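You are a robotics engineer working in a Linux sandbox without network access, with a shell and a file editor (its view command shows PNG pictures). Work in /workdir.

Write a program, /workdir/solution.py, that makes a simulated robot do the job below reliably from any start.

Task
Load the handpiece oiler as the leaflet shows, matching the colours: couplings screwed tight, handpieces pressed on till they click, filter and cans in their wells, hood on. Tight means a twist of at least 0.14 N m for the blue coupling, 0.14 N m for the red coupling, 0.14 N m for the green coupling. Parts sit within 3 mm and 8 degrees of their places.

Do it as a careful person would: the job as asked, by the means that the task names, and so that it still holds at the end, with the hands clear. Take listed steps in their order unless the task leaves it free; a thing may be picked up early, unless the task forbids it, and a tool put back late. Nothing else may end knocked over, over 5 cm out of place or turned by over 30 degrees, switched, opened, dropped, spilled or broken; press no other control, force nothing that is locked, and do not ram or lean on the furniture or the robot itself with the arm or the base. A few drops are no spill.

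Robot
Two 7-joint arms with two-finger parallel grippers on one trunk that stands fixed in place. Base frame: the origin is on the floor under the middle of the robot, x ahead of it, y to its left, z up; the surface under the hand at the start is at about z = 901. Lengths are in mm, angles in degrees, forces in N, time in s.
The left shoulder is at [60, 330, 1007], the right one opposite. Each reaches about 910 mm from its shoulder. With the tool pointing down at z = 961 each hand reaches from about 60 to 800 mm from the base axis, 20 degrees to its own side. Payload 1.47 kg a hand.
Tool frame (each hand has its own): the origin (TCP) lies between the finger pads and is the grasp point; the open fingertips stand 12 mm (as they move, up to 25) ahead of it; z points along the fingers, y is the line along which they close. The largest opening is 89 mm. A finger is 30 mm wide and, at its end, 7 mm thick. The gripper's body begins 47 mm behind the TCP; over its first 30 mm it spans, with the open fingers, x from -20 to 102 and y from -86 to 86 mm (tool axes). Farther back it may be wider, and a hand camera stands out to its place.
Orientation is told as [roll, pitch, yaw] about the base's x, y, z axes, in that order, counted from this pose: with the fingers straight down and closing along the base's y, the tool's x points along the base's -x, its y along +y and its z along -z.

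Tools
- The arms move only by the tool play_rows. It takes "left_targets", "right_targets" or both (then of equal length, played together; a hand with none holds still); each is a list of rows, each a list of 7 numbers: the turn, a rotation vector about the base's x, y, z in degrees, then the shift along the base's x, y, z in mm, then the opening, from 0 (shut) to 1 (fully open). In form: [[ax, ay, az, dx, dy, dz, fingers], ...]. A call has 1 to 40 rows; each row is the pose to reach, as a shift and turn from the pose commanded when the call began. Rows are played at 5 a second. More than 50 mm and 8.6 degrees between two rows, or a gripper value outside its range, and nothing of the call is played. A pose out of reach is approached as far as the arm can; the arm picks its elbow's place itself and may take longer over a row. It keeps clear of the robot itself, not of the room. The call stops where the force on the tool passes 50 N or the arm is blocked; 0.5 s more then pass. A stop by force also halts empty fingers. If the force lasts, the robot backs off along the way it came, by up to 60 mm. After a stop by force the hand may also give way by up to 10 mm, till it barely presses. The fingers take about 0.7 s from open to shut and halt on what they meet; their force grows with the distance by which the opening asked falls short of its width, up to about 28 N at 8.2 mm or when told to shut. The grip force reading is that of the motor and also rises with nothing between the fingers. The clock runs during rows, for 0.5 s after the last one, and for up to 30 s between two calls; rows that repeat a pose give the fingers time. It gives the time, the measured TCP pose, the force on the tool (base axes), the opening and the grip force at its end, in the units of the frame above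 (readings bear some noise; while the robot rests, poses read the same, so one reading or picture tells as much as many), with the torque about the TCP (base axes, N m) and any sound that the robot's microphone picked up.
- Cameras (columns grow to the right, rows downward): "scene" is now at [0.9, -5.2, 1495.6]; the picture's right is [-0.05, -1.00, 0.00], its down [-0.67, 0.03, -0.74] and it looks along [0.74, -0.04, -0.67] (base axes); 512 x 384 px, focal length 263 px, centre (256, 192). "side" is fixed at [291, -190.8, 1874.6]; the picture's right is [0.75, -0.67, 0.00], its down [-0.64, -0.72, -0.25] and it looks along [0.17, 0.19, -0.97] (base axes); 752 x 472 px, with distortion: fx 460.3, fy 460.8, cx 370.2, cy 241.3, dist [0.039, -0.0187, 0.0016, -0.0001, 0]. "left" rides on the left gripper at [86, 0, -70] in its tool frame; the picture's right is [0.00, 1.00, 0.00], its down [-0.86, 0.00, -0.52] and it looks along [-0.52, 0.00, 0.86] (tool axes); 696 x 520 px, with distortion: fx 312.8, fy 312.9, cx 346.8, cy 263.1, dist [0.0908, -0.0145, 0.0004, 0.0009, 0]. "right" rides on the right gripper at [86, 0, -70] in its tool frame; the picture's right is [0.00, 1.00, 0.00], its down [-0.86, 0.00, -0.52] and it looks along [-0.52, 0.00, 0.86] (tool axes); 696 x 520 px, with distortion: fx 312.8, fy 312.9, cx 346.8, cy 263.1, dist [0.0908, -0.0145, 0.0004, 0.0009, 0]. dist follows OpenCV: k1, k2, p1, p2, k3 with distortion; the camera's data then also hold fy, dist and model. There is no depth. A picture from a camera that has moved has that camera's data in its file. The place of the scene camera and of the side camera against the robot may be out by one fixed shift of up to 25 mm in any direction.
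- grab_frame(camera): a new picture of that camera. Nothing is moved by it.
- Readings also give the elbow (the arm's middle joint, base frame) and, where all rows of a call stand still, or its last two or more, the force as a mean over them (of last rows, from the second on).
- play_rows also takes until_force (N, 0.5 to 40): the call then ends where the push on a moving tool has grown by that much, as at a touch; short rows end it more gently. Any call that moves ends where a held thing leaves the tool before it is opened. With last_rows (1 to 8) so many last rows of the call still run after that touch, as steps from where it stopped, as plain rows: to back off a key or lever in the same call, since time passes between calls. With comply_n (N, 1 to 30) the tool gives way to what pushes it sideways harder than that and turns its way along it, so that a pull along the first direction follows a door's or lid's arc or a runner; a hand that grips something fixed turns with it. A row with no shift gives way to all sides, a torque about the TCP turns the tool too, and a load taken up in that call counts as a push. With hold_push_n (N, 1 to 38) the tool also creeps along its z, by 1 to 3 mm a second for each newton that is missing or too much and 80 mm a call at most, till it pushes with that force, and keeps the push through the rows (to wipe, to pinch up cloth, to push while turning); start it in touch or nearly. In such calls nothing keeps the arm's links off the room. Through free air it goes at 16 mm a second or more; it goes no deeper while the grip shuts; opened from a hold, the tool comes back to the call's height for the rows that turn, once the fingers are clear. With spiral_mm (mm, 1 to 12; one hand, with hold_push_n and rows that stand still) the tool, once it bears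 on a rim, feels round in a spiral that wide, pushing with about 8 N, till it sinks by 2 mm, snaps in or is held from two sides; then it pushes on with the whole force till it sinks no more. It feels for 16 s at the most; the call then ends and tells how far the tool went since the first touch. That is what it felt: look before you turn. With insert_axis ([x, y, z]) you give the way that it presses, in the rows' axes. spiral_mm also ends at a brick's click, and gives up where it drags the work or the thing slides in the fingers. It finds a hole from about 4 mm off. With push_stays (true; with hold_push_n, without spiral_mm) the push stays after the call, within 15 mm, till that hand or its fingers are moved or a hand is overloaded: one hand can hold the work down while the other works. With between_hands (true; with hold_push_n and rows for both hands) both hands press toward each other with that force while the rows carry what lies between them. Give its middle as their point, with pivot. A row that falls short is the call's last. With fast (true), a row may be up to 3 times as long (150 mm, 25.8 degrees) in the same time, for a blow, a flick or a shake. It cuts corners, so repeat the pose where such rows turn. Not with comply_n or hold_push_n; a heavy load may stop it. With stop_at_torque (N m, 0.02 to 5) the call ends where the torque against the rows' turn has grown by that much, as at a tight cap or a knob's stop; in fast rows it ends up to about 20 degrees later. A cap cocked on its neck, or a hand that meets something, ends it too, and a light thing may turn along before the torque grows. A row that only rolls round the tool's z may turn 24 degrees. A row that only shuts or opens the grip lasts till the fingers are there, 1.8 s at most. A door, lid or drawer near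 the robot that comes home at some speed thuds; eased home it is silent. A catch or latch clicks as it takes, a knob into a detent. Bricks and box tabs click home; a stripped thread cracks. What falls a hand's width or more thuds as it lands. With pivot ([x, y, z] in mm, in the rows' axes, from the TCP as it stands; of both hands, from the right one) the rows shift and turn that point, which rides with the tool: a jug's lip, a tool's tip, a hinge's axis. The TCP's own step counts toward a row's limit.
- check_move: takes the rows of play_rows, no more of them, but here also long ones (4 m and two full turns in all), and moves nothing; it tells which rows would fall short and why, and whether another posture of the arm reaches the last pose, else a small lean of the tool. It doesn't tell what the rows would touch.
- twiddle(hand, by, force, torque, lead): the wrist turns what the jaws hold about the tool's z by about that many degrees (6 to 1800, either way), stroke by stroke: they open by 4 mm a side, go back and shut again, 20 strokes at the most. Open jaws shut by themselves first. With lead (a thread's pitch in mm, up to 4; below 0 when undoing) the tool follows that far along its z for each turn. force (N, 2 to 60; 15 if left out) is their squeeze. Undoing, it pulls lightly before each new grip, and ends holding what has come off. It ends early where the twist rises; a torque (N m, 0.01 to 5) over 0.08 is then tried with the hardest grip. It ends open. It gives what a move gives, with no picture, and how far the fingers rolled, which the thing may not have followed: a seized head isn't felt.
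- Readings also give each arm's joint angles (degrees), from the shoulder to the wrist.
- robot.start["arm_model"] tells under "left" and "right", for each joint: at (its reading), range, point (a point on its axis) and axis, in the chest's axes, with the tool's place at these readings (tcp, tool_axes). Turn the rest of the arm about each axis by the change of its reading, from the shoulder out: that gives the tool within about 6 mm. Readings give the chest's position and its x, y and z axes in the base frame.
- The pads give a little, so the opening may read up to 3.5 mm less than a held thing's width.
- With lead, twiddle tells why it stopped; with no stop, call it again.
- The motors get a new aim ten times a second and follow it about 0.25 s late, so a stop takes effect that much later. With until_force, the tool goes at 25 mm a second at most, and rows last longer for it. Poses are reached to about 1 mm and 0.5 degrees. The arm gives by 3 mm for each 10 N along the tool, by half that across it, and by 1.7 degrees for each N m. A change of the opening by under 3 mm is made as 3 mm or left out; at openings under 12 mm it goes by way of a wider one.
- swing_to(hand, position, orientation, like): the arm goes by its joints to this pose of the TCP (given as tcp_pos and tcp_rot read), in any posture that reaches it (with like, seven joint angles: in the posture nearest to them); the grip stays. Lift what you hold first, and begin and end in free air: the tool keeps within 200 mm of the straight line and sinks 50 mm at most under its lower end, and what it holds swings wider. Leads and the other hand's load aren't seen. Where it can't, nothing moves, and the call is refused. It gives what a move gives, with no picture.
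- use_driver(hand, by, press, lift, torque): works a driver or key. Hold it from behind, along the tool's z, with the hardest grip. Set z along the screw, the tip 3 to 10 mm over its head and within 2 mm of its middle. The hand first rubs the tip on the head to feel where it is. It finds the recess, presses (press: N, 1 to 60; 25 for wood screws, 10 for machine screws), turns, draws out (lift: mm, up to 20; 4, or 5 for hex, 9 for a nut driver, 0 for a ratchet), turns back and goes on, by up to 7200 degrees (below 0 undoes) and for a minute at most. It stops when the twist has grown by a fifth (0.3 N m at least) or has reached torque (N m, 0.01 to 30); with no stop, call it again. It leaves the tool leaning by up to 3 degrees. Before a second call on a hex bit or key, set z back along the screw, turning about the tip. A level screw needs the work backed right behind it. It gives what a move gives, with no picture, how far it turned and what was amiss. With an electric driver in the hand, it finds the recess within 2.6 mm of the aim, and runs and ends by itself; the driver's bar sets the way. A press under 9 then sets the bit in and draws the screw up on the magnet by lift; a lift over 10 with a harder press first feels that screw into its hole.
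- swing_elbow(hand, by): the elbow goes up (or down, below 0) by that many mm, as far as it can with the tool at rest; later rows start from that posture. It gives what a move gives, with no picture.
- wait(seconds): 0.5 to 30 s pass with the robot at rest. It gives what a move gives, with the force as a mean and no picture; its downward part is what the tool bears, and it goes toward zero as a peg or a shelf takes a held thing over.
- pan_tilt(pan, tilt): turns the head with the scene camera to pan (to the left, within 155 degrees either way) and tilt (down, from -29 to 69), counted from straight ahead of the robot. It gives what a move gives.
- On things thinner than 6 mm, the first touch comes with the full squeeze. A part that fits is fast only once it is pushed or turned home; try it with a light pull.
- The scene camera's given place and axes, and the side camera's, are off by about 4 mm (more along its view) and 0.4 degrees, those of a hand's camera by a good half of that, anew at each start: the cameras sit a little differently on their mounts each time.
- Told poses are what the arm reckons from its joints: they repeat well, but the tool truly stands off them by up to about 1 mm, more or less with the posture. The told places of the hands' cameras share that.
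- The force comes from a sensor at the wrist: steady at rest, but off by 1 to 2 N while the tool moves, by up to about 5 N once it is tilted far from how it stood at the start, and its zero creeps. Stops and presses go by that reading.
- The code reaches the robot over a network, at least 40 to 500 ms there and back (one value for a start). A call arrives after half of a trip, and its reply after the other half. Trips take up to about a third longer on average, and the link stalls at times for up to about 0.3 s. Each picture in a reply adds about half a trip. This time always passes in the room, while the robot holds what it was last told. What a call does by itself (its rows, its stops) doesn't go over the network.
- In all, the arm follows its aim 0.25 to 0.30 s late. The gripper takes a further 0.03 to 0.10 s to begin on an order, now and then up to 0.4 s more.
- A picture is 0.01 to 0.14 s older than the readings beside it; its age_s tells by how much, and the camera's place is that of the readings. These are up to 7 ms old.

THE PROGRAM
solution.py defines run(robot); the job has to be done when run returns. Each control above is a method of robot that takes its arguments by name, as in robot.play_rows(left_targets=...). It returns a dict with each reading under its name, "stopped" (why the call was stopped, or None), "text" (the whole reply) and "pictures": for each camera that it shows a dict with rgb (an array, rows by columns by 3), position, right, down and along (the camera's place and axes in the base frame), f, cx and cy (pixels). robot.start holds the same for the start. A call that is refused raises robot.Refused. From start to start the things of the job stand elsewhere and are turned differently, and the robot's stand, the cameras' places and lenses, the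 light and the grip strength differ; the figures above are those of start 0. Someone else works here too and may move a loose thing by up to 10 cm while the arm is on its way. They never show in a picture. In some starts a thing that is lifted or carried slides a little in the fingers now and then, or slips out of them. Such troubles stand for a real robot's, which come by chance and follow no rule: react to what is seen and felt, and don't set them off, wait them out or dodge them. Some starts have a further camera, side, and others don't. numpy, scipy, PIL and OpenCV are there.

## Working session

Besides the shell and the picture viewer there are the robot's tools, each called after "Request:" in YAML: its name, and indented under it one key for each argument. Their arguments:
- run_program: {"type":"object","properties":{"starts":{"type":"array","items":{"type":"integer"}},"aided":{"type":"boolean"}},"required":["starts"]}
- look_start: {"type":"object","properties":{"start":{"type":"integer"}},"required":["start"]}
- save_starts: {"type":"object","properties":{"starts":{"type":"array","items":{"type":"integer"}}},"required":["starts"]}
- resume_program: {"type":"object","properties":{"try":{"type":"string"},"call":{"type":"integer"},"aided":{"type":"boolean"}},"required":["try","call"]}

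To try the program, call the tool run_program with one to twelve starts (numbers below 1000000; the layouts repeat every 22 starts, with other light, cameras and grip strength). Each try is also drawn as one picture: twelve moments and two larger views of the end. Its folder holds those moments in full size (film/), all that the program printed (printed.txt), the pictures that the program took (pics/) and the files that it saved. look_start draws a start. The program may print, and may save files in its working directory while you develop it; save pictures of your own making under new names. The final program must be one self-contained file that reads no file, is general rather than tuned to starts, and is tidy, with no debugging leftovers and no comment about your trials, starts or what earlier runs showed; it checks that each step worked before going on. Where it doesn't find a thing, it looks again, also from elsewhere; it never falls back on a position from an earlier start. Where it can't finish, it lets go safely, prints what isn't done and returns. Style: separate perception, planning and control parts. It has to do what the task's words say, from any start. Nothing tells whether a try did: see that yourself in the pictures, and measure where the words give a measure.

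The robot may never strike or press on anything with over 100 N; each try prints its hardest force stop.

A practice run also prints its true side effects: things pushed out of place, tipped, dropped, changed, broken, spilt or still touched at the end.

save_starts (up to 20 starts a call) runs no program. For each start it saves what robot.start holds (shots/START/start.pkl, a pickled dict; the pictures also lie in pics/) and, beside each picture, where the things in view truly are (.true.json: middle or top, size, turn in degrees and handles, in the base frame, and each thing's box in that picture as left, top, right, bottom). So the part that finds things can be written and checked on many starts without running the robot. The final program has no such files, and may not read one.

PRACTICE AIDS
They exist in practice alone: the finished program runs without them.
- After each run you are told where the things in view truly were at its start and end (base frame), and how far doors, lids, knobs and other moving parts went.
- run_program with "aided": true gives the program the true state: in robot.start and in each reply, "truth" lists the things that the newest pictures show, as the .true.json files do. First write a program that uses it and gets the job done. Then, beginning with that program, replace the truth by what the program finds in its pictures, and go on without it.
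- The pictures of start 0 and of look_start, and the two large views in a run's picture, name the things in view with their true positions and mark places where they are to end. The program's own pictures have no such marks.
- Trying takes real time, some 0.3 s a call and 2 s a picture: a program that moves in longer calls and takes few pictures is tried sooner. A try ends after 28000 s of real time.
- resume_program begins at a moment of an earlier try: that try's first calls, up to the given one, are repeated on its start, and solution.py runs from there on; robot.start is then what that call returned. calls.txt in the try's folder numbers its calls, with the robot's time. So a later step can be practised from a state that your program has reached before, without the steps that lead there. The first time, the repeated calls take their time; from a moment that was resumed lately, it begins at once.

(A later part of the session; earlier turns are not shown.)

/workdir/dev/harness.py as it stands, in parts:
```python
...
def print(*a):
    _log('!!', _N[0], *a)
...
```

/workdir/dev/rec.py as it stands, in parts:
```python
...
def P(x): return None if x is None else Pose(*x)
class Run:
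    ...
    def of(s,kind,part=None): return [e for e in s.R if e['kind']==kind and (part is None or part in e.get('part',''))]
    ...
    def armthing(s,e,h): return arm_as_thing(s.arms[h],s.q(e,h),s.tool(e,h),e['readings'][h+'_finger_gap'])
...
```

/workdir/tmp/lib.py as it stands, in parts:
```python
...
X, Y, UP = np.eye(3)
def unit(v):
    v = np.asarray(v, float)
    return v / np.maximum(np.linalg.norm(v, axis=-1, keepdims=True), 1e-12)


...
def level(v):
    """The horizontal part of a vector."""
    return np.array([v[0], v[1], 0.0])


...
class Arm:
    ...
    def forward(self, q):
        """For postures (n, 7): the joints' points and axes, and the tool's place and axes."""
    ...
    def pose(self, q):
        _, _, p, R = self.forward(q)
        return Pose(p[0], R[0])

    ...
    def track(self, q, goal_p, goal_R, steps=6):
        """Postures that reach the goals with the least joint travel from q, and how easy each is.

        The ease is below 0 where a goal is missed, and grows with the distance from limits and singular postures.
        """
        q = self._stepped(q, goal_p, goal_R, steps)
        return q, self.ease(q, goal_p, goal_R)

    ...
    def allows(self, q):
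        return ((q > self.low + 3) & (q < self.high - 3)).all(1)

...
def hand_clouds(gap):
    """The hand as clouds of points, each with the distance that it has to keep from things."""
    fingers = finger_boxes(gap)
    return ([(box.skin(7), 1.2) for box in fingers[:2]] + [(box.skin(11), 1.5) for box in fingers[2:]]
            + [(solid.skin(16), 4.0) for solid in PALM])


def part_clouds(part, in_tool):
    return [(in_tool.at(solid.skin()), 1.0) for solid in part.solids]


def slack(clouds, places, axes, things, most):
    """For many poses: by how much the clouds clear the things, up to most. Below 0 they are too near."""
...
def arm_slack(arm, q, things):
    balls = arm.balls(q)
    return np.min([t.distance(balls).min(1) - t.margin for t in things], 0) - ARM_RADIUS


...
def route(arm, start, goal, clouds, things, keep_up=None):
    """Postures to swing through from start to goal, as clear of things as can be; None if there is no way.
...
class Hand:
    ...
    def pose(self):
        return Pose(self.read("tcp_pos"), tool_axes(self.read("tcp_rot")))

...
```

```bash
cd /workdir && cat src/p_kin.py src/r_control.py; cat dev/harness.py dev/limit.py dev/rec.py dev/lg.sh dev/tr.sh dev/t_held.py dev/ed.py dev/hp.py dev/build.sh
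```

```text
# ======================================================================================
# Planning
# ======================================================================================

class Arm:
    """Kinematics of one arm, from the model that the robot tells."""

    REACH_WEIGHT = 250.0

    def __init__(self, model, chest):
        self.zero = np.array(model["at"], float)
        self.low, self.high = np.array(model["range"], float).T
        self.points = chest.at(model["point"])
        self.axes = unit(np.array(model["axis"], float) @ chest.R.T)
        x, _, z = np.array(model["tool_axes"], float) @ chest.R.T
        self.tool = Pose(chest.at(model["tcp"]), axes_along(z, x))
        self.shoulder = self.points[0]
        self.skew = np.array([np.cross(np.eye(3), a) for a in self.axes])
        self.skew2 = self.skew @ self.skew

    def forward(self, q):
        """For postures (n, 7): the joints' points and axes, and the tool's place and axes."""
        angles = np.radians(np.atleast_2d(q) - self.zero)
        n = len(angles)
        turns = (np.eye(3) + np.sin(angles)[..., None, None] * self.skew
                 + (1 - np.cos(angles))[..., None, None] * self.skew2)
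        R, t = np.tile(np.eye(3), (n, 1, 1)), np.zeros((n, 3))
        points, axes = np.empty((n, 7, 3)), np.empty((n, 7, 3))
        for i in range(7):
            points[:, i] = R @ self.points[i] + t
            axes[:, i] = R @ self.axes[i]
            R = R @ turns[:, i]
            t = points[:, i] - R @ self.points[i]
        return points, axes, R @ self.tool.p + t, R @ self.tool.R

    def pose(self, q):
        _, _, p, R = self.forward(q)
        return Pose(p[0], R[0])

    def _linearised(self, q, goal_p, goal_R):
        points, axes, p, R = self.forward(q)
        J = np.concatenate([np.cross(axes, p[:, None] - points) / self.REACH_WEIGHT, axes], 2).transpose(0, 2, 1)
        twist = Rotation.from_matrix(goal_R @ R.transpose(0, 2, 1)).as_rotvec()
        return J, np.concatenate([(goal_p - p) / self.REACH_WEIGHT, twist], 1)

    def _stepped(self, q, goal_p, goal_R, steps, free=(1,) * 7):
        q = np.array(q, float)
        for _ in range(steps):
            J, error = self._linearised(q, goal_p, goal_R)
            J = J * free
            error *= np.minimum(1, 0.45 / np.maximum(np.linalg.norm(error, axis=1, keepdims=True), 1e-9))
            gram = J @ J.transpose(0, 2, 1) + (1e-3 + 0.1 * (error ** 2).sum(1))[:, None, None] * np.eye(6)
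            q += np.degrees((J.transpose(0, 2, 1) @ np.linalg.solve(gram, error[..., None]))[..., 0])
        return q

    def track(self, q, goal_p, goal_R, steps=6):
        """Postures that reach the goals with the least joint travel from q, and how easy each is.

        The ease is below 0 where a goal is missed, and grows with the distance from limits and singular postures.
        """
        q = self._stepped(q, goal_p, goal_R, steps)
        return q, self.ease(q, goal_p, goal_R)

    def ease(self, q, goal_p, goal_R):
        J, error = self._linearised(q, goal_p, goal_R)
        agility = np.sqrt(np.maximum(np.linalg.eigvalsh(J @ J.transpose(0, 2, 1))[:, 0], 0))
        room = np.minimum(q - self.low, self.high - q).min(1)
        ease = np.minimum((agility - 0.09) / 0.15, (room - 6) / 25)
        return np.where(np.linalg.norm(error, axis=1) < 0.006, np.minimum(ease, 1), -1.0)

    def allows(self, q):
        return ((q > self.low + 3) & (q < self.high - 3)).all(1)

    def solve(self, goal_p, goal_R):
        """Elbow-up postures for the goals, and their ease."""
        goal_p, goal_R = np.atleast_2d(goal_p), np.reshape(goal_R, (-1, 3, 3))
        q, ease = self._solved(goal_p, goal_R, [0, 10, 0, 90, 0, 80, 0])
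        awkward = np.flatnonzero(((ease < 0) | (np.abs(q[:, 4]) > 90)) & (goal_R[:, 2, 2] > -0.75))
        if len(awkward):
            other, other_ease = self._solved(goal_p[awkward], goal_R[awkward], [0, 10, 0, 125, 0, -35, 0])
            bent, other_bent = (np.abs(a[:, 4]) + np.abs(a[:, 5] - 80) for a in (q[awkward], other))
            better = np.where(ease[awkward] < 0, other_bent < 200, (other_ease >= 0) & (other_bent < bent))
            q[awkward[better]], ease[awkward[better]] = other[better], other_ease[better]
        return q, ease

    def _solved(self, goal_p, goal_R, seed):
        wrist = goal_p - 247 * goal_R[:, :, 2] - self.shoulder
        q = np.tile(np.array(seed, float), (len(goal_p), 1))
        q[:, 0] = np.sign(self.axes[0, 2]) * np.degrees(np.arctan2(wrist[:, 1], wrist[:, 0]))
        _, axes, _, R = self.forward(q)
        rest = Rotation.from_matrix(goal_R @ R.transpose(0, 2, 1)).as_quat()
        q[:, 6] = wrap(np.degrees(2 * np.arctan2((rest[:, :3] * axes[:, 6]).sum(1), rest[:, 3])))
        q = self._stepped(q, goal_p, goal_R, 12, free=(1, 1, 0, 1, 1, 1, 1))
        q[:, 6] = wrap(q[:, 6])
        return self.track(q, goal_p, goal_R, 3)

    def spine(self, q):
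        """Points along the middle of the arm, from the shoulder to the wrist."""
        points, axes, _, _ = self.forward(q)
        shoulder, upper, elbow, wrist = (points[:, i] for i in (1, 2, 3, 5))
        bend = wrist + axes[:, 4] * ((elbow - wrist) * axes[:, 4]).sum(1, keepdims=True)
        return np.stack([shoulder, upper, elbow, bend, wrist], 1)

    def balls(self, q):
        """Middles of balls of ARM_RADIUS that together enclose the arm."""
        shoulder, upper, elbow, bend, wrist = self.spine(q).transpose(1, 0, 2)
        return np.concatenate([np.linspace(shoulder, upper, 4, axis=1)[:, 1:], elbow[:, None],
                               np.linspace(bend, wrist, 8, axis=1)], 1)


# ======================================================================================
# Control
# ======================================================================================

class Trouble(Exception):
    """A step didn't work out."""


class Refusal(Trouble):
    """The robot refused a call and didn't move."""


class NoWay(Trouble):
    """No free way to a pose was found, and nothing was moved."""


class Link:
    """The robot's controls and the latest readings that they gave."""

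    def __init__(self, robot):
        self.robot, self.readings = robot, robot.start
        self.clicks = 0

    def call(self, control, **arguments):
        try:
            self.readings = getattr(self.robot, control)(**arguments)
        except self.robot.Refused as refusal:
            raise Refusal(f"{control} was refused: {refusal}") from refusal
        self.clicks += any(sound in str(self.readings.get("heard")) for sound in ("snap", "click"))
        return self.readings

    def picture(self, camera):
        return self.robot.grab_frame(camera=camera)["pictures"][camera]


class Hand:
    """One arm with its gripper, its camera and what it holds."""

    def __init__(self, link, side):
        start = link.readings
        self.link, self.side = link, side
        self.outward = 1 if side == "left" else -1
        self.arm = Arm(start["arm_model"][side], Pose(start["chest position"], np.transpose(start["chest axes"])))
        self.home = Pose([300, 520 * self.outward, 1200], tool_down(35 * self.outward, 10))
        self.aim, self.opening = self.pose, self.gap  # what was last commanded
        self.mount, self.told_mount = NOMINAL_MOUNT, None
        self.load = self.load_in_tool = None
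        self.load_width = 0.0

    def read(self, name):
        return np.array(self.link.readings[f"{self.side}_{name}"], float)

    @property
    def pose(self):
        return Pose(self.read("tcp_pos"), tool_axes(self.read("tcp_rot")))

    @property
    def joints(self):
        return self.read("joint angles")

    @property
    def gap(self):
        return float(self.read("finger_gap"))

    @property
    def force(self):
        return self.read("force")

    def as_thing(self):
        return arm_as_thing(self.arm, self.joints, self.pose, self.gap)

    def clouds(self):
        return hand_clouds(round(self.gap)) + (part_clouds(self.load, self.load_in_tool) if self.load else [])

    def _call(self, control, **arguments):
        reply = self.link.call(control, **arguments)
        self.aim = self.pose
        if self.load:
            part = self.load
            part.pose = self.pose @ self.load_in_tool
            if self.gap < 3:
                self.load, part.pose, part.lost = None, None, True
                raise Trouble(f"the {part.name} slipped out of the fingers")
        return reply

    def _play(self, poses, **options):
        rows = [[*turn_of(pose.R @ self.aim.R.T), *(pose.p - self.aim.p), min(self.opening / WIDEST_GAP, 1)]
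                for pose in poses]
        return self._call("play_rows", **{f"{self.side}_targets": np.array(rows).tolist()}, **options)

    def move(self, goal, step=15.0, **options):
        """Goes straight to a pose by so many mm a row; False if the move was stopped on the way."""
        start = self.aim
        way = goal.p - start.p
        count = int(np.clip(np.ceil(max(norm(way) / step, start.angle_to(goal) / 4)), 1, 40))
        stopped = self._play([start.towards(goal, (k + 1) / count) for k in range(count)], **options)["stopped"]
        reached = start.towards(goal, np.clip((self.pose.p - start.p) @ way / (way @ way + 1e-9), 0, 1)) if stopped else goal
        if norm(reached.p - self.pose.p) < 4:
            self.aim = reached
        return not stopped and self.aim is goal

    def swing(self, goal, joints, splits=2):
        """Goes to a pose by the joints; where the robot refuses that, in halves, and at last by rows along that way."""
        start = self.joints
        try:
            reply = self._call("swing_to", hand=self.side, position=goal.p.tolist(),
                               orientation=tool_angles(goal.R).tolist(), like=np.asarray(joints).tolist())
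        except Refusal:
            if splits:
                self.swing(self.arm.pose((start + joints) / 2), (start + joints) / 2, splits - 1)
                return self.swing(goal, joints, splits - 1)
            way = np.linspace(start, joints, min(int(np.abs(joints - start).sum() / 3) + 3, 40))
            reply = self._play([self.arm.pose(q) for q in way[1:-1]] + [goal])
        if reply["stopped"] or norm(self.pose.p - goal.p) > 5:
            raise Trouble(f"the {self.side} arm fell short of its goal ({reply['stopped']})")
        self.aim = goal

    def set_opening(self, opening):
        if abs(opening - self.opening) > 1:
            aim, self.opening = self.aim, opening
            self._play([aim, aim])
            self.aim = aim

    def grip(self, part, width):
        self.set_opening(0)
        if not -6 < self.gap - width < 4:
            raise Trouble(f"the fingers shut to {self.gap:.0f} mm, not to the {width:.0f} mm of the {part.name}")
        self.load, self.load_in_tool = part, self.pose.inv() @ part.pose
        self.load_in_tool.p[1] -= self.pose.local(part.pose.at(part.height / 2 * UP))[1]

    def let_go(self, opening):
        self.load = None
        self.set_opening(opening)

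    def nudge(self, shift):
        """Shifts the hand from what was last commanded, also against a force."""
        self._play([self.aim.shifted(shift)] * 2)

    def ease_off(self, free_force):
        """Rises until the hand feels little more than it did in free air."""
        for _ in range(4):
            push = (self.force - free_force)[2]
            if push > 2.5:
                self.nudge(0.6 * push * UP)

    def press(self, most):
        """Presses down harder and harder until something clicks, keeping the fingertips from pushing sideways."""
        tips, free_force, clicks = fingertip(0) * UP, self.force, self.link.clicks
        start = self.pose.at(tips)
        for _ in range(25):
            push, drift = self.force - free_force, self.pose.at(tips) - start
            if self.link.clicks > clicks or push[2] > most or norm(drift) > 7:
                break
            self.nudge(level(push / 8 - drift) - 2.5 * UP)
        self.ease_off(free_force)

    def feel_for_hole(self, radius, force):
        """Presses the load down and rubs it round in a spiral until it sinks."""
        self._play([self.aim] * 2, hold_push_n=force, spiral_mm=radius, insert_axis=[0, 0, -1])

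    def roll(self, degrees):
        """Turns about the fingers' own direction."""
        poses = [self.aim.turned(a * self.aim.z) for a in np.linspace(0, degrees, int(abs(degrees) / 20) + 2)[1:]]
        if not self._play(poses)["stopped"]:
            self.aim = poses[-1]

    def screw(self, by, torque):
        """Turns what lies between the fingers clockwise, stroke by stroke; True if the torque was reached."""
        reply = self._call("twiddle", hand=self.side, by=by, force=20, torque=torque, lead=1.5)
        self.opening = self.gap
        why = reply["stopped"] or ""
        if why and "torque asked" not in why:
            raise Trouble(f"the screwing stopped: {why}")
        return bool(why)

    def look(self):
        """A picture from the hand's camera, taken at rest."""
        self.link.call("wait", seconds=0.5)
        view = View(self.link.picture(self.side))
        self.told_mount = self.told_mount or self.pose.inv() @ view.told
        view.ride_on(view.told @ self.told_mount.inv(), self.mount, self.gap)
        return view

    def calibrate(self, views):
        """Finds the camera's true mount from views with open fingers, and corrects them by it."""
        mount, misfit = find_mount(views)
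        self.mount = mount if misfit < 0.6 else self.told_mount
        for view in views:
            view.ride_on(view.told @ self.told_mount.inv(), self.mount, self.gap)




# ---------------------------------------------------------------- dev harness (not in the final program)
import pickle as _pk, time as _time, traceback as _tb, functools as _ft
np.set_printoptions(precision=1, suppress=True, linewidth=200)
_print = print
_T = {}; _J = []; _N = [0]; _REC = []
def _log(*a):
    with open('log.txt', 'a') as f: _print(*a, file=f)
def print(*a):
    _log('!!', _N[0], *a)
def _upd(r):
    for t in r.get('truth') or []:
        if 'size' in t: _T[t['name'].replace('-ringed', '')] = dict(t, n=_N[0])
def _pp(p): return None if p is None else (p.p.copy(), p.R.copy())
def _state():
    j = _J[0]; r = j.room
    d = dict(n=_N[0], truth=dict(_T), readings={k: v for k, v in j.hands['left'].link.readings.items() if k not in ('pictures', 'text', 'truth')},
             hands={s: dict(mount=_pp(h.mount), told=_pp(h.told_mount), load=h.load and h.load.name, lit=_pp(h.load_in_tool), aim=_pp(h.aim), opening=h.opening) for s, h in j.hands.items()})
    if r:
        d.update(oiler=_pp(r.oiler.pose), scale=r.scale, parts={p.name: (_pp(p.pose), p.done, p.lost) for p in r.parts},
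                 fixed=[(t.name, _pp(t.pose), t.margin, [(type(s).__name__, s.colour, s.low, s.high) + ((s.radius,) if isinstance(s, Round) else ()) for s in t.solids]) for t in r.fixed if t.name != 'oiler'])
    return d
def _rec(kind, **k):
    with open('rec.pkl', 'ab') as f: _pk.dump(dict(_state(), kind=kind, **k), f)
_call0, _pic0 = Link.call, Link.picture
def _call(self, control, **a):
    h = a.get('hand') or ('left' if 'left_targets' in a else 'right')
    _N[0] += 1
    try: r = _call0(self, control, **a)
    except Trouble as e: _log(_N[0], 'REFUSED', e, np.array(a.get('position', 0)), np.array(a.get('like', 0))); _N[0] -= 0; raise
    _upd(r)
    if control != 'wait' or r.get('heard'):
        o = {k: v for k, v in a.items() if k not in ('hand', 'position', 'orientation', 'like') and not k.endswith('targets')}
        x = {k: v for k, v in r.items() if not k.startswith(('left', 'right', 'chest', 'head', 'time', 'text', 'stopped', 'truth', 'pictures'))}
        rows = a.get(h + '_targets')
        _log(_N[0], '%.0f' % r['time'], h[0], control[:5], np.array(rows[-1][3:6]) if rows else '', o or '', 'at', r[h + '_tcp_pos'], r[h + '_tcp_rot'],
             *(('F', r[h + '_force'], r[h + '_wrist_torque']) if control != 'swing_to' else ('q', np.round(r[h + '_joint angles']).astype(int))), 'gap', r[h + '_finger_gap'], (r['stopped'] or '')[:110], x or '')
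    return r
def _pic(self, camera):
    _N[0] += 1
    r = self.robot.grab_frame(camera=camera); _upd(r); _log(_N[0], 'PIC', camera)
    p = dict(r['pictures'][camera]); p['n'] = _N[0]
    _rec('pic', cam=camera)
    return p
Link.call, Link.picture = _call, _pic
_vi = View.__init__
def _vinit(self, p): _vi(self, p); self.n = p.get('n')
View.__init__ = _vinit
_ji = Job.__init__
def _jinit(self, robot): _J[:] = [self]; _ji(self, robot); _upd(robot.start); _rec('init', model=robot.start['arm_model'])
Job.__init__ = _jinit
def _cmp(part, pose):
    if pose is None: return 'None'
    r = _J[0].room; t = _T.get(part.name)
    c = np.vstack([pose.at(s.corners(24)) for s in part.solids]); l = np.vstack([s.corners(24) for s in part.solids])
    mid = pose.at((l.min(0) + l.max(0)) / 2)
    s = 'foot %s tilt %.1f az %.0f yaw %.1f' % (pose.p, angle_between(pose.z, UP), azimuth(pose.z), azimuth(pose.x))
    if norm(level(pose.p - r.seat_of(part).p)) < 20: s += ' seatoff %s' % r.seat_of(part).local(pose.p)
    if t: s += ' | TRUE(%d) err %s tilt %s yaw %.0f' % (t['n'], mid - t['centre'], t['tilt'], wrap(t['yaw'] + 90))
    return s
def _wrapf(owner, name, say):
    f = owner[name] if isinstance(owner, dict) else getattr(owner, name)
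    def g(*a, **k):
        t0 = _time.process_time(); pre = say(None, *a, **k) if getattr(say, 'pre', 0) else None
        r = f(*a, **k); m = say([r], *a, **k)
        if m: _log('   ', name, m, '(%.1fs)' % (_time.process_time() - t0))
        return r
    if isinstance(owner, dict): owner[name] = g
    else: setattr(owner, name, g)
def _pre(f): f.pre = 1; return f
def _hs(h): return 'None' if not h else '%s lean %d cam %d open %d' % (h.side[0], angle_between(h.pose.z, -UP), azimuth(h.pose.x), h.opening)
_G = globals()
_wrapf(Room, 'find', _pre(lambda r, self, part, views, *a: _rec('find', part=part.name, views=[(v.n, _pp(v.camera)) for v in views]) if r is None else '%s %s' % (part.name, _cmp(part, r[0]))))
_wrapf(_G, 'find_held', _pre(lambda r, sights, part, tool, *a: _rec('held', part=part.name, views=[(s.view.n, _pp(s.view.camera)) for s in sights], tool=_pp(tool)) if r is None else
       '%s sure %.2f slid %s %.1f %s' % (part.name, r[0][1], tool.R.T @ (r[0][0].p - part.pose.p), angle_between(r[0][0].z, part.pose.z), _cmp(part, r[0][0]))))
def _anch(r, sight, oiler):
    view = sight.view
    if r is None: view.before = view.camera; return
    return 'pic %s %s shift %s' % (view.n, r[0], (view.camera @ view.before.inv()).at(oiler.pose.at([0, 0, 50])) - oiler.pose.at([0, 0, 50]))
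_wrapf(_G, 'anchor', _pre(_anch))
_wrapf(_G, 'find_oiler', lambda r, *a: str(r[0] and (r[0][0].p, round(azimuth(r[0][0].x), 1), round(r[0][1], 3))))
_wrapf(_G, 'find_mount', lambda r, *a: '%s %.2f' % (r[0][0].p, r[0][1]))
_wrapf(_G, 'find_seated', lambda r, *a: 'sure %.2f' % r[0][1])
_wrapf(_G, 'find_part', lambda r, *a: 'sure %.2f' % r[0][1] if r[0][1] < .6 else '')
_wrapf(_G, 'find_surroundings', lambda r, *a: str([(t.name, t.pose.p.round(), np.round(t.solids[0].low), np.round(t.solids[0].high)) for t in r[0]]).replace('array', ''))
_wrapf(_G, 'route', lambda r, arm, a, b, *x: '' if r[0] else (_rec('route', a=a, b=b, y=arm.shoulder[1]), 'NONE %s %s' % (a, b))[1])
_wrapf(_G, 'viewpoints', lambda r, *a: '' if r[0] else 'NONE')
_wrapf(Room, 'moved', lambda r, *a: r[0] and str([p.name for p in r[0]]))
_wrapf(Room, 'shift_of', _pre(lambda r, self, part, views: _rec('shift', part=part.name, views=[(v.n, _pp(v.camera)) for v in views]) if r is None else '%s %s' % (r[0], _cmp(part, part.pose.shifted(0 if r[0] is None else r[0])))))
_wrapf(Planner, 'next_move', _pre(lambda r, self, part, *a: _rec('plan', part=part.name) if r is None else 'NONE' if not r[0] else '%s: %s -> %s seat %s merit %.1f' % (r[0].part.name, _hs(r[0].take), _hs(r[0].leave), r[0].to_seat, r[0].merit)))
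_wrapf(Job, 'load', _pre(lambda r, self, part: (_rec('load', part=part.name), _log('======', _N[0], part.name))[0] if r is None else 'DONE ' + part.name))
_run = run
def run(robot):
    t0 = _time.time()
    try: _run(robot)
    except BaseException: _log('!! CRASH', _tb.format_exc()[-900:])
    j = _J[0]
    print('calls', _N[0], 'sim %.0f s' % j.hands['left'].link.readings['time'], 'real %.0f s' % (_time.time() - t0), 'cpu %.0f' % _time.process_time(), 'done', j.room and sum(p.done for p in j.room.parts))
_tr = [0]
_rec1 = Job.recover
def _recover(self):
    _tr[0] += 1
    if _tr[0] > 3: raise RuntimeError('too much trouble')
    _rec1(self)
Job.recover = _recover
import sys,pickle,glob,json,os
sys.path[:0]=['/workdir/tmp']
import lib
from lib import *
np.set_printoptions(precision=1,suppress=True,linewidth=190)
def P(x): return None if x is None else Pose(*x)
class Run:
    def __init__(s,name):
        s.dir=name if name.startswith('/') else sorted(glob.glob(f'/workdir/runs/{name}'))[-1]; s.R=[]
        with open(s.dir+'/rec.pkl','rb') as f:
            while True:
                try: s.R.append(pickle.load(f))
                except EOFError: break
        s.start=int(s.dir.split('start')[1])
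        d=pickle.load(open('/workdir/shots/0/start.pkl','rb')); r=s.R[0]['readings']
        model=s.R[0].get('model') or d['arm_model']
        s.arms={h:Arm(model[h],Pose(r['chest position'],np.array(r['chest axes']).T)) for h in('left','right')}
        s.files=sorted(f for f in glob.glob(s.dir+'/pics/*.png') if not os.path.basename(f).startswith('000'))
        s.files.sort(key=lambda f:int(os.path.basename(f).split('_')[0]))
        pics=s.of('pic'); s.pic={e['n']:(e,f) for e,f in zip(pics,s.files[-len(pics):])} if len(s.files)>=len(pics) else {e['n']:(e,f) for e,f in zip(pics,s.files)}
    def of(s,kind,part=None): return [e for e in s.R if e['kind']==kind and (part is None or part in e.get('part',''))]
    def at(s,n,kind=None): return [e for e in s.R if e['n']<=n and kind in(None,e['kind'])][-1]
    def view(s,n,cam=None):
        e,f=s.pic[n]; p=json.load(open(f[:-4]+'.json')); p['rgb']=cv2.imread(f)[:,:,::-1].copy()
        v=View(p); h=s.R[-1]['hands'][e['cam']]; v.raw=p['rgb']; v.n=n; v.tool=v.told@P(h['told']).inv(); v.side=e['cam']
        v.ride_on(v.tool,P(h['mount']),e['readings'][e['cam']+'_finger_gap'])
        if cam is not None: v.camera=P(cam)
        return v
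    def views(s,e,raw=False): return [s.view(n,None if raw else c) for n,c in e['views']]
    def room(s,e):
        r=Room.__new__(Room); r.scale=e['scale']
        r.oiler=Thing('oiler',[x.scaled(r.scale) for x in OILER_MARKS+OILER_BODY],P(e['oiler']),margin=0)
        F=[Thing(n,[getattr(lib,x[0])(*x[1:]) for x in S],P(p),m) for n,p,m,S in e['fixed']]
        r.table,r.board=F[:2]; r.fixed=F[:2]+[r.oiler]+F[2:]; r.parts=make_parts(r.scale)
        r.mistaken=[]
        for p in r.parts: x=e['parts'][p.name]; p.pose,p.done=P(x[0]),x[1]; p.lost=x[2] if len(x)>2 else p.pose is None
        r.P={p.name:p for p in r.parts}
        return r
    def tool(s,e,h): return Pose(e['readings'][h+'_tcp_pos'],tool_axes(e['readings'][h+'_tcp_rot']))
    def q(s,e,h): return np.array(e['readings'][h+'_joint angles'])
    def armthing(s,e,h): return arm_as_thing(s.arms[h],s.q(e,h),s.tool(e,h),e['readings'][h+'_finger_gap'])
def crop(v,centre,mm,px=360,draw=(),gain=1.0):
    """draw: (pose, solids, bgr)"""
    c=v.project(centre); r=mm*v.focal[0]/v.camera.local(centre)[2]; k=px/(2*r)
    up=unit(v.project(centre+UP*5)-c) if angle_between(v.camera.p-centre,UP)>20 else np.array([0,-1.])
    A=k*np.array([[-up[1],up[0]],[-up[0],-up[1]]]); M=np.column_stack([A,px/2-A@c])
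    im=cv2.warpAffine(np.clip(v.raw[:,:,::-1]*gain,0,255).astype(np.uint8),M,(px,px),flags=cv2.INTER_CUBIC)
    for pose,solids,col in draw:
        for so in solids:
            pts=outline(v,pose,so,2.5)[0] if not isinstance(so,np.ndarray) else so
            for q in v.project(pose.at(pts))@A.T+M[:,2]: cv2.circle(im,tuple(np.round(q*8).astype(int)),6,col,-1,cv2.LINE_AA,3)
    cv2.putText(im,str(v.n),(3,14),0,.5,(0,0,255),1); return im
def sheet(ims,cols,f='/workdir/tmp/m.png'):
    ims=list(ims)
    while len(ims)%cols: ims.append(np.zeros_like(ims[0]))
    cv2.imwrite(f,np.vstack([np.hstack(ims[i:i+cols]) for i in range(0,len(ims),cols)]))
#!/bin/sh
# lg.sh run from to [all]: compact log between two call numbers
awk -v a=$2 -v b=$3 '{ if ($1+0>0) n=$1+0; if (n>=a && n<=b) print }' /workdir/runs/$1/log.txt | { if [ -z "$4" ]; then grep -v "PIC\|play_ \[0. 0. 0.\]  at.*gap 8[89]\| swing .*gap [0-9.]*  $"; else cat; fi; } | sed -E 's/stopped in row ([0-9]+) \((left|right) hand\): the force on the tool changed.*/STOPF/; s/\{.until_force.: ([0-9]+).0\}/uf\1/; s/ \([0-9.]+s\)$//; s/, / /g; s/  +/ /g; s/\[ /[/g; s/ \]/]/g; s/swing_to was refused: it found no way there; nothing moved//; s/(F \[[^]]*\]) \[[^]]*\]/\1/' | cut -c1-190
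#!/bin/sh
for d in /workdir/runs/$1; do echo "== $(basename $d): $(grep -E '^!!' $d/log.txt | grep -v CRASH | sed 's/^!! //; s/Trouble: the //' | cut -c1-100 | tr '\n' '|')"; grep -A30 CRASH $d/log.txt | grep -E "Error" | grep -v "too much"; done
import os; os.environ['OMP_NUM_THREADS']='1'
import sys,time; sys.path[:0]=['/workdir/dev']
from rec import *
from multiprocessing import Pool
def mid(p,pose):
    l=np.vstack([s.corners(24) for s in p.solids]); return pose.at((l.min(0)+l.max(0))/2)
def setup(r,e):
    room=r.room(e); p=room.P[e['part']]; v=r.views(e); side=v[-1].side
    return room,p,room.sights(v[:-1],p,[r.armthing(e,side)])+room.sights(v[-1:],p),P(e['tool'])
def one(d):
    r=Run(d); out=[]; st=[]
    for e in r.of('held'):
        room,p,S,tool=setup(r,e); t=e['truth'][p.name]
        o=e['truth']['handpiece oiler']; off=room.oiler.pose.p-[*o['centre'][:2],o['foot_top_z'][0]]
        c=t['centre']+off
        pose,s=find_held(S,p,tool)
        a,b=mid(p,p.pose)-c,mid(p,pose)-c; ta,tb=(angle_between(x.z,UP)-t['tilt'] for x in(p.pose,pose))
        st.append((p.kind,norm(a[:2]),norm(b[:2]),a[2],b[2],ta,tb,s))
        if max(norm(a),norm(b))>3.2 or max(abs(ta),abs(tb))>2.2 or s<.5: out.append('%d %s v%d prior %s %.0f fit %s %.0f s%.2f'%(e['n'],p.name,len(S),a,ta,b,tb,s))
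    return os.path.basename(d),out,st
if __name__=='__main__':
    A=[]
    with Pool(2) as pool:
        for n,out,st in pool.imap(one,[d for a in sys.argv[1:] for d in sorted(glob.glob('/workdir/runs/'+a))]):
            A+=st
            if out: print(n,'; '.join(out))
    for k in('coupling','handpiece','filter','can','hood'):
        a=np.array([s[1:] for s in A if s[0]==k])
        if len(a): print(k,len(a),'rms xy0 xy z0 z t0 t',np.sqrt((a[:,:6]**2).mean(0)).round(2).tolist(),'sure',np.percentile(a[:,6],[0,50]).round(2).tolist())
def sub(f,old,new,count=1):
    p='/workdir/src/'+f if '/' not in f else f; s=open(p).read()
    assert old in s,(f,old[:70]); open(p,'w').write(s.replace(old,new) if count==0 else s.replace(old,new,count))
def between(f,a,b,new):
    p='/workdir/src/'+f if '/' not in f else f; s=open(p).read()
    i=s.index(a); j=s.index(b,i+1) if b else len(s); open(p,'w').write(s[:i]+new+s[j:])
import sys; sys.path[:0]=['/workdir/dev']
from rec import *
def true_pose(p,t):
    l=np.vstack([s.corners(24) for s in p.solids]); mid=(l.min(0)+l.max(0))/2
    R=turn((t['yaw']+90)*UP); return Pose(np.array(t['centre'])-R@mid,R)
#!/bin/sh
# build.sh [extra files...]: solution.py with the dev harness
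cd /workdir; cat src/[a-y]_*.py > tmp/lib.py; cat tmp/lib.py dev/harness.py "$@" > solution.py; python3 -c "import solution" && python3 -m pyflakes tmp/lib.py 2>/dev/null
```

```bash
cd /workdir && sh dev/mk.sh && time python3 dev/t_held.py '015*' '014*' 2>&1 | cut -c1-900; sh dev/tr.sh '015*'
```

```text
015_start1 53 blue coupling v3 prior [ 2.9 -0.8 -1.4] -1 fit [ 1.1  0.2 -0.3] 5 s0.87; 113 blue coupling v3 prior [ 3.2 -1.4 -0.7] -5 fit [0.4 0.  0.2] 0 s0.83; 123 blue coupling v3 prior [-0.4  0.4  0.4] 0 fit [ 0.5 -0.   0. ] 5 s0.81; 230 red coupling v3 prior [-0.2 -1.   3.9] -6 fit [ 0.  -0.4 -0.3] -6 s0.84; 302 green coupling v3 prior [1.2 2.7 5.6] -6 fit [ 0.6 -0.4 -0.7] 2 s0.87; 770 splash hood v3 prior [1.4 1.2 6.6] -1 fit [1.5 1.7 4.3] 0 s0.93
015_start12 53 blue coupling v3 prior [ 0.1  0.3 -1.5] -5 fit [-0.3  0.5 -0.9] 1 s0.88; 63 blue coupling v3 prior [-0.7 -0.1 -0.2] -1 fit [-1.2  0.1 -0.7] 4 s0.82; 72 blue coupling v3 prior [-1.8  0.2  0.3] -6 fit [-1.5  0.1 -0.7] -5 s0.81; 255 green coupling v3 prior [-2.   0.1 -3. ] -8 fit [-2.7  0.2 -0.4] -5 s0.80
015_start16 156 red coupling v3 prior [ 0.3 -0.4  0.9] 0 fit [-2.8  0.4  0.7] 11 s0.67; 166 red coupling v3 prior [-2.5  0.5  1.4] -11 fit [-1.3  0.2  1. ] -4 s0.61; 177 red coupling v3 prior [-1.8  0.8 -0.3] -4 fit [-2.2  1.   0. ] 1 s0.60; 441 red handpiece v3 prior [ 1.2 -0.6  1.1] -2 fit [ 1.3  0.1 -0.3] -2 s0.75; 649 cleaner can v3 prior [-0.2 -0.3  2.7] -1 fit [-0.1  0.6  1.4] -0 s0.48; 770 splash hood v3 prior [-0.2  0.7 -0.1] 0 fit [4.  1.3 0.9] 3 s0.90; 780 splash hood v3 prior [3.4 0.9 0.3] -2 fit [2.8 1.1 1.9] -1 s0.83
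015_start18 74 blue coupling v3 prior [ 0.4 -0.7 -1. ] -3 fit [-0.1 -0.9 -1.3] -2 s0.87; 174 red coupling v3 prior [1.9 0.2 2.4] -4 fit [-0.3 -0.5 -0.5] -3 s0.86; 358 blue handpiece v3 prior [ 0.2 -0.9  1.8] -3 fit [ 2.8 -0.7 -0.6] 4 s0.75; 369 blue handpiece v3 prior [ 2.  -0.1 -0.1] -3 fit [ 0.1 -0.2 -0.3] -0 s0.74
015_start20 337 blue handpiece v3 prior [ 0.8 -0.4 16.6] -1 fit [-0.3  0.1 -0.6] 0 s0.77
015_start6 70 blue coupling v3 prior [-0.8  3.8 -1.8] -7 fit [-0.3 -0.3  0.6] -5 s0.80; 250 green coupling v3 prior [3.4 0.2 1. ] -9 fit [ 1.1 -0.1 -0.2] -8 s0.89; 437 red handpiece v3 prior [ 0.9 -0.4  0.4] -3 fit [ 1.3 -0.   0.7] -3 s0.78; 623 cleaner can v3 prior [0.5 0.6 4.8] 0 fit [-0.1  0.1  1.5] 0 s0.75; 667 oil can v3 prior [0.2 0.5 3.2] 0 fit [-0.4  0.6  1.1] 1 s0.65; 706 splash hood v3 prior [0.2 0.3 2.9] -1 fit [3.1 0.1 2.7] 1 s0.92; 718 splash hood v3 prior [1.  0.7 2.5] -1 fit [3.5 0.5 2.1] 1 s0.93
015_start9 54 blue coupling v3 prior [-0.4 -0.7 -0.9] 0 fit [ 0.5 -0.2 -0.4] 5 s0.79; 242 green coupling v3 prior [-0.3 -0.2 -1.5] -1 fit [-0.9 -0.3 -1. ] 9 s0.70; 253 green coupling v3 prior [-1.8 -0.2 -1.4] -10 fit [-0.4  0.2 -0.6] 1 s0.82; 345 blue handpiece v3 prior [0.8 1.5 0.4] -2 fit [1.1 5.5 0.4] 7 s0.65; 354 blue handpiece v3 prior [0.6 6.2 1.4] -9 fit [ 0.7  1.4 -0.7] -2 s0.71; 365 blue handpiece v3 prior [-0.   1.2 -0.3] -3 fit [ 0.2 -0.2 -0.1] -1 s0.73; 571 mist filter v3 prior [-0.3  0.2 -0.8] -1 fit [-0.4  1.6 -5.2] 10 s0.69; 771 splash hood v3 prior [-1.   0.7 -1.9] 0 fit [ 4.6 -0.6  0.2] 4 s0.94; 780 splash hood v3 prior [ 4.3 -0.7 -0.1] -4 fit [-1.2  0.7  0.8] 1 s0.94
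014_start0 88 blue coupling v3 prior [ 0.2  1.1 -0.6] -5 fit [ 1.1  1.4 -0.5] -1 s0.89
014_start1 53 blue coupling v3 prior [ 2.7 -1.1 -1.6] 0 fit [ 0.8 -0.2  0.4] 5 s0.92
014_start13 197 green coupling v3 prior [-3.   1.  -1.4] 0 fit [-0.2  2.1  0.7] 3 s0.78; 206 green coupling v3 prior [-0.   0.7  3.2] -11 fit [-1.3 -0.3  1.6] -5 s0.70; 215 green coupling v3 prior [-1.6  2.3  0.9] -2 fit [-0.9  2.5  1.4] 3 s0.85; 224 green coupling v3 prior [0.1 2.7 0.6] -4 fit [-1.   1.7  1.6] -0 s0.77
014_start5 300 blue handpiece v3 prior [0.6 0.3 0.8] 0 fit [ 3.5 -2.7  0. ] 9 s0.70; 311 blue handpiece v3 prior [1.5 0.5 1. ] -3 fit [ 2.  -1.6  0.5] 0 s0.72
014_start8 297 blue handpiece v3 prior [-1.5 -2.5 -1.1] -3 fit [ 0.7 -2.8 -1. ] -1 s0.77; 307 blue handpiece v3 prior [ 0.9 -2.9 -1. ] -2 fit [ 0.8 -3.2 -0.8] -1 s0.74
014_start9 162 red coupling v3 prior [-3.5 -0.4 -0.3] -4 fit [-0.6  0.6 -1.5] -3 s0.91
coupling 53 rms xy0 xy z0 z t0 t [1.85, 1.15, 1.46, 0.73, 3.83, 3.34] sure [0.6, 0.86]
handpiece 41 rms xy0 xy z0 z t0 t [1.63, 1.71, 2.74, 0.51, 1.87, 2.01] sure [0.65, 0.77]
filter 6 rms xy0 xy z0 z t0 t [1.09, 0.91, 0.76, 2.35, 0.54, 4.03] sure [0.57, 0.71]
can 9 rms xy0 xy z0 z t0 t [0.8, 0.72, 2.2, 1.11, 0.42, 0.52] sure [0.48, 0.67]
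hood 9 rms xy0 xy z0 z t0 t [2.25, 3.11, 2.8, 2.09, 1.48, 1.83] sure [0.83, 0.92]
== 015_start0: 660 right hand has no free way.|751 right hand has no free way.|797 right hand has no free way.|842 right hand has no free way.|842 calls 842 sim 1775 s real 2416 s cpu 150 done 8|
== 015_start1: 55 blue coupling has slid too far in the fingers.|802 calls 802 sim 1596 s real 2258 s cpu 145 done 10|
== 015_start12: 457 Trouble: there is no room to turn the red handpiece.|496 Trouble: there is no room to turn the red handpiece.|535 Trouble: there is no room to turn the red handpiece.|574 Trouble: there is no room to turn the red handpiece.|574 calls 574 sim 1110 s real 1640 s cpu 108 done 4|
== 015_start16: 717 Trouble: there is no way to get hold of the splash hood.|795 calls 795 sim 1654 s real 2287 s cpu 150 done 10|
== 015_start18: 411 Trouble: there is no room to turn the blue handpiece.|451 Trouble: there is no room to turn the blue handpiece.|490 Trouble: there is no room to turn the blue handpiece.|529 Trouble: there is no room to turn the blue handpiece.|529 calls 529 sim 1188 s real 1677 s cpu 130 done 3|
== 015_start20: 632 Trouble: there is no room to turn the green handpiece.|671 Trouble: there is no room to turn the green handpiece.|710 Trouble: there is no room to turn the green handpiece.|749 Trouble: there is no room to turn the green handpiece.|749 calls 749 sim 1420 s real 2055 s cpu 138 done 5|
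== 015_start6: 736 splash hood isn't where it was.|772 calls 772 sim 1595 s real 2283 s cpu 142 done 10|
== 015_start9: 574 mist filter has slid too far in the fingers.|804 calls 804 sim 1531 s real 2177 s cpu 144 done 10|
real	0m18.714s
user	0m35.095s
sys	0m0.791s
```

```bash
cd /workdir && sh dev/lg.sh 015_start0 630 670 all | tail -60
```

```text
630 1378 l swing at [545.3 369.3 1178.5] [16.0 -5.1 -120.6] q [-5 -3 -7 89 14 85 49] gap 88.8 
631 1380 l swing at [300.1 519.2 1199.8] [0.1 10.3 -144.8] q [-37 -36 -1 112 0 93 -3] gap 88.8 
632 1382 r play_ [-4.3 -2.1 54.8] at [643.0 -73.9 1055.5] [-0.2 10.4 -154.5] F [-0.9 -0.5 -1.2] gap 44.0 
633 1384 r swing at [626.1 -91.8 1138.3] [-12.2 -0.1 168.5] q [19 29 -1 52 11 93 31] gap 44.0 
634 1386 r swing at [595.2 -126.8 1121.0] [0.0 -30.1 104.9] q [10 21 -3 69 31 94 84] gap 44.0 
635 1388 r play_ [0. 0. 0.] at [595.2 -126.5 1120.8] [0.0 -30.0 105.0] F [-0.8 -0.4 -1.4] gap 88.4 
637 PIC right
638 1395 r swing at [555.7 -68.6 1188.8] [-0.1 -30.2 -45.0] q [38 16 4 66 -31 95 -97] gap 88.4 
639 1396 r swing at [617.5 -36.4 1129.3] [-0.1 -30.2 -45.2] q [38 31 3 54 -32 92 -97] gap 88.4 
641 PIC right
 anchor pic 637 True shift [0.5 -1.5 -1.2]
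 anchor pic 641 True shift [-1.2 0.8 -0.7]
 find_seated sure 0.62
 find mist filter foot [651.5 -70.1 943.5] tilt 0.1 az -155 yaw -19.4 seatoff [-0.3 -0.3 0.] | TRUE(641) err [0.4 -0.1 -0.7] tilt 0 yaw -106
 load DONE mist filter
====== 641 cleaner can
642 1400 r swing at [528.7 -390.8 1205.0] [15.1 -7.3 -131.9] q [5 -2 -4 83 -16 92 -50] gap 88.4 
643 1402 r swing at [299.6 -519.9 1200.5] [-0.2 10.0 144.8] q [-37 -35 -1 112 0 93 -3] gap 88.4 
644 1405 l swing at [490.5 346.4 1142.5] [-0.3 12.5 -177.0] q [-2 -18 0 110 -1 75 1] gap 88.8 
645 1407 l swing at [501.4 27.4 1053.6] [0.0 15.1 149.9] q [32 -1 2 108 -2 58 5] gap 88.8 
647 PIC left
648 1412 l swing at [402.8 -9.2 1033.6] [-0.1 0.0 59.7] q [36 0 8 105 0 74 -76] gap 88.8 
650 PIC left
 find cleaner can foot [447.7 62.8 900.4] tilt 0.0 az 0 yaw -0.0 | TRUE(650) err [0.7 0.8 -1.1] tilt 0 yaw -95
 next_move cleaner can: r lean 0 cam 44 open 57 -> r lean 0 cam -139 open 57 seat True merit 2.4
651 1419 l swing at [462.3 308.7 1132.8] [-4.0 3.1 137.6] q [0 -18 3 109 0 84 -40] gap 88.8 
652 1422 l swing at [300.6 519.7 1198.8] [0.1 9.9 -145.2] q [-37 -35 -1 112 0 93 -3] gap 88.8 
653 1424 r play_ [0. 0. 0.] at [300.4 -520.0 1200.3] [-0.1 9.9 145.0] F [-0.7 -0.4 -1.3] gap 57.7 
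654 1426 r swing at [497.0 -303.6 1154.7] [-0.1 4.7 -175.2] q [3 -10 0 98 0 87 -2] gap 57.7 
655 1429 r swing at [451.1 64.7 1050.6] [0.1 0.2 -135.1] q [46 15 0 84 0 81 0] gap 57.7 
657 PIC right
 shift_of [-1.3 -1.6 0.] foot [446.4 61.2 900.4] tilt 0.0 az 0 yaw -0.0 | TRUE(657) err [-0.6 -0.8 -1.1] tilt 0 yaw -95
658 1435 r play_ [-1.3 -1.6 -65.6] uf4 at [449.2 64.6 985.8] [0.1 0.2 -135.1] F [-0.5 -0.2 -1.6] gap 57.7 
659 1437 r play_ [0. 0. 0.] at [449.2 64.6 985.7] [0.1 0.2 -135.1] F [-0.5 -0.5 -1.4] gap 41.4 
660 1439 r play_ [0. 0. 45.] at [449.5 63.7 1030.9] [0.1 0.2 -135.1] F [-1.0 -0.4 -2.5] gap 41.4 
 route NONE [45.1 14.9 0.4 87.8 -0.2 77.2 0.6] [18.7 32.7 0. 54.4 -0. 93. 158.3]
!! 660 Trouble: the right hand has no free way.
661 1442 r swing at [352.9 -57.2 1034.2] [0.1 0.1 -135.2] q [43 -15 0 122 0 73 -2] gap 41.4 
662 1446 r play_ [0. 0. -134.3] uf4 at [352.9 -57.1 985.7] [0.1 0.2 -135.1] F [-0.6 -0.6 -1.0] gap 41.4 STOPF
663 1448 r play_ [0. 0. 0.] at [352.9 -57.1 985.7] [0.1 0.2 -135.1] F [-0.6 -0.5 -1.3] gap 61.4 
664 1450 r play_ [-0.2 -0.1 127.] at [352.9 -56.8 1112.8] [0.1 0.2 -135.1] F [-1.0 -0.9 -1.1] gap 61.4 
665 1453 r swing at [416.0 -314.6 1160.8] [0.1 5.1 -174.9] q [1 -25 1 110 0 90 -3] gap 61.4 
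666 1455 r swing at [300.0 -519.7 1199.7] [0.0 10.0 145.0] q [-38 -36 -1 112 0 93 -3] gap 61.4 
667 1457 l swing at [400.8 330.1 1169.5] [-0.5 45.1 179.9] q [0 -60 0 148 0 47 0] gap 88.8 
669 PIC left
670 1461 l swing at [401.1 69.6 1169.5] [0.0 45.0 179.9] q [50 -32 2 128 -39 59 65] gap 88.8 
```

```bash
cd /workdir && cat > dev/t_route.py <<'E'
import sys; sys.path[:0]=['/workdir/dev']
from rec import *
for d in sorted(glob.glob('/workdir/runs/'+sys.argv[1])):
  r=Run(d)
  for e in r.of('route'):
    room=r.room(e); side='left' if e['y']>0 else 'right'; oth='right' if side=='left' else 'left'; h=e['hands'][side]; arm=r.arms[side]
    load=room.P.get(h['load']); clouds=hand_clouds(round(e['readings'][side+'_finger_gap']))+(part_clouds(load,P(h['lit'])) if load else [])
    things=room.things(load)+[r.armthing(e,oth)]
    print(d[-12:],e['n'],side,h['load'],e['a'],e['b'],'ok' if route(arm,e['a'],e['b'],clouds,things) else 'NONE')
    for q in (e['a'],e['b']):
        _,_,pl,ax=arm.forward(q)
        print('   ',pl,[(t.name,round(slack(clouds,pl,ax,[t],45)[0],1),round(arm_slack(arm,q[None],[t])[0])) for t in things if slack(clouds,pl,ax,[t],45)[0]<16 or arm_slack(arm,q[None],[t])[0]<5])
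E
python3 dev/t_route.py '015*'; grep -n "next_move\|route NONE\|^!!" runs/015_start0/log.txt | tail -14 | cut -c1-150
```

```text
s/015_start0 660 right cleaner can [45.1 14.9  0.4 87.8 -0.2 77.2  0.6] [ 18.7  32.7   0.   54.4  -0.   93.  158.3] NONE
    [[ 448.8   64.5 1030.3]] []
    [[ 643.8 -131.9 1073.5]] []
s/015_start0 751 right oil can [36.5 36.   2.7 57.5 -3.1 76.6  9. ] [28.3 35.4  0.  52.4 -0.5 82.2  3.1] NONE
    [[ 597.8   84.3 1039.9]] []
    [[ 650.3  -13.9 1076.1]] []
s/015_start0 797 right oil can [ 41.3 -25.8   1.2 133.6   1.1  62.3  -3.1] [28.3 35.4  0.  52.4 -0.5 82.2  3.1] NONE
    [[ 343.3  -66.2 1032.6]] []
    [[ 650.4  -13.8 1075.8]] []
s/015_start0 842 right oil can [ 41.9 -25.3   0.7 133.3   0.8  62.   -2.6] [28.3 35.4  0.  52.5 -0.5 82.2  3. ] NONE
    [[ 345.4  -64.4 1032.3]] []
    [[ 650.2  -13.9 1076. ]] []
/015_start16 361 left None [ 1.2  4.   5.2 94.8 14.9 79.9 93.9] [ 51.1 -29.8   0.  147.  -73.8  44.6  99.6] NONE
    [[ 556.1  215.5 1082.9]] []
    [[ 418.1   68.1 1065.2]] []
/015_start16 774 right None [  -2.3   25.    -1.2   86.3   61.2   82.5 -110.3] [  50.1  -28.3    0.   130.   -20.6   54.9 -136.5] NONE
    [[ 648.9 -158.5 1052. ]] []
    [[ 377.3  -37.  1110.5]] []
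707:    route NONE [45.1 14.9  0.4 87.8 -0.2 77.2  0.6] [ 18.7  32.7   0.   54.4  -0.   93.  158.3] (0.4s)
708:!! 660 Trouble: the right hand has no free way.
742:    next_move cleaner can: r lean 9 cam 44 open 57 -> r lean 9 cam 25 open 57 seat True merit 2.5 (3.4s)
789:    next_move oil can: r lean 9 cam 30 open 57 -> r lean 9 cam 25 open 57 seat True merit 2.2 (2.3s)
801:    route NONE [36.5 36.   2.7 57.5 -3.1 76.6  9. ] [28.3 35.4  0.  52.4 -0.5 82.2  3.1] (0.3s)
802:!! 751 Trouble: the right hand has no free way.
835:    next_move oil can: r lean 9 cam 44 open 57 -> r lean 9 cam 25 open 57 seat True merit 2.4 (3.2s)
844:    route NONE [ 41.3 -25.8   1.2 133.6   1.1  62.3  -3.1] [28.3 35.4  0.  52.4 -0.5 82.2  3.1] (0.5s)
845:!! 797 Trouble: the right hand has no free way.
877:    next_move oil can: r lean 9 cam 44 open 57 -> r lean 9 cam 25 open 57 seat True merit 2.4 (3.0s)
886:    route NONE [ 41.9 -25.3   0.7 133.3   0.8  62.   -2.6] [28.3 35.4  0.  52.5 -0.5 82.2  3. ] (0.5s)
887:!! 842 Trouble: the right hand has no free way.
888:!! CRASH  hold.lifted_joints)
916:!! 842 calls 842 sim 1775 s real 2416 s cpu 150 done 8
```

```bash
cd /workdir && cat > /tmp/a.py <<'E'
import sys; sys.path[:0]=['/workdir/dev']
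from rec import *
r=Run('015_start0'); e=r.of('route')[2]
room=r.room(e); side='right'; oth='left'; h=e['hands'][side]; arm=r.arms[side]
load=room.P.get(h['load']); clouds=hand_clouds(round(e['readings'][side+'_finger_gap']))+(part_clouds(load,P(h['lit'])) if load else [])
things=room.things(load)+[r.armthing(e,oth)]
for t in things: print(t.name,t.pose.p)
start,goal=e['a'],e['b']
ends = arm.forward([start, goal])[2]
for share in (0, 1, 0.35, 0.65):
    q, place = start + share * (goal - start), ends[0] + share * (ends[1] - ends[0])
    inward = unit(level(arm.shoulder - place))
    shifts = ((60, 0), (130, 0), (60, 70), (130, 100), (210, 0), (210, 140))
    places = np.array([place + rise * UP + pull * inward for rise, pull in shifts])
    axes = np.tile(arm.pose(q).R, (len(places), 1, 1))
    postures, ease = arm.track(np.tile(q, (len(places), 1)), places, axes, steps=10)
    print(share,ease,arm.allows(postures),slack(clouds, places, axes, things, 20))
E
python3 /tmp/a.py
```

```text
table [  0.    0.  900.4]
board [603.6 -66.  908.1]
oiler [603.8 -66.1 908.2]
trunk [0. 0. 0.]
cloth [603.6 -66.  908.1]
cloth [603.6 -66.  908.1]
leaflet [753.1 -77.9 900.4]
peg [ 624.7 -209.1  911.8]
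peg [ 619.8 -270.3  911.8]
peg [ 614.4 -331.   911.8]
blue coupling [573.2  -9.6 950.1]
red coupling [568.7 -63.3 950.1]
green coupling [ 564.1 -116.9  950.1]
blue handpiece [573.   -9.5 965.2]
red handpiece [568.6 -63.4 965.4]
green handpiece [ 564.2 -116.8  965.3]
mist filter [651.7 -70.3 943.5]
cleaner can [ 646.9 -129.9  943.9]
splash hood [700.4 133.9 908.1]
arm [ 300.   519.7 1199.8]
0 [1. 1. 1. 1. 1. 1.] [ True  True  True  True  True  True] [20. 20. 20. 20. 20. 20.]
1 [-1.  -1.   1.   0.7 -1.  -1. ] [ True  True  True  True  True  True] [20.  20.   0.7 20.  20.  20. ]
0.35 [1. 1. 1. 1. 1. 1.] [ True  True  True  True  True  True] [20. 20. 20. 20. 20. 20.]
0.65 [ 1.  1.  1.  1. -1.  1.] [ True  True  True  True  True  True] [ 4. 20. 20. 20. 20. 20.]
```

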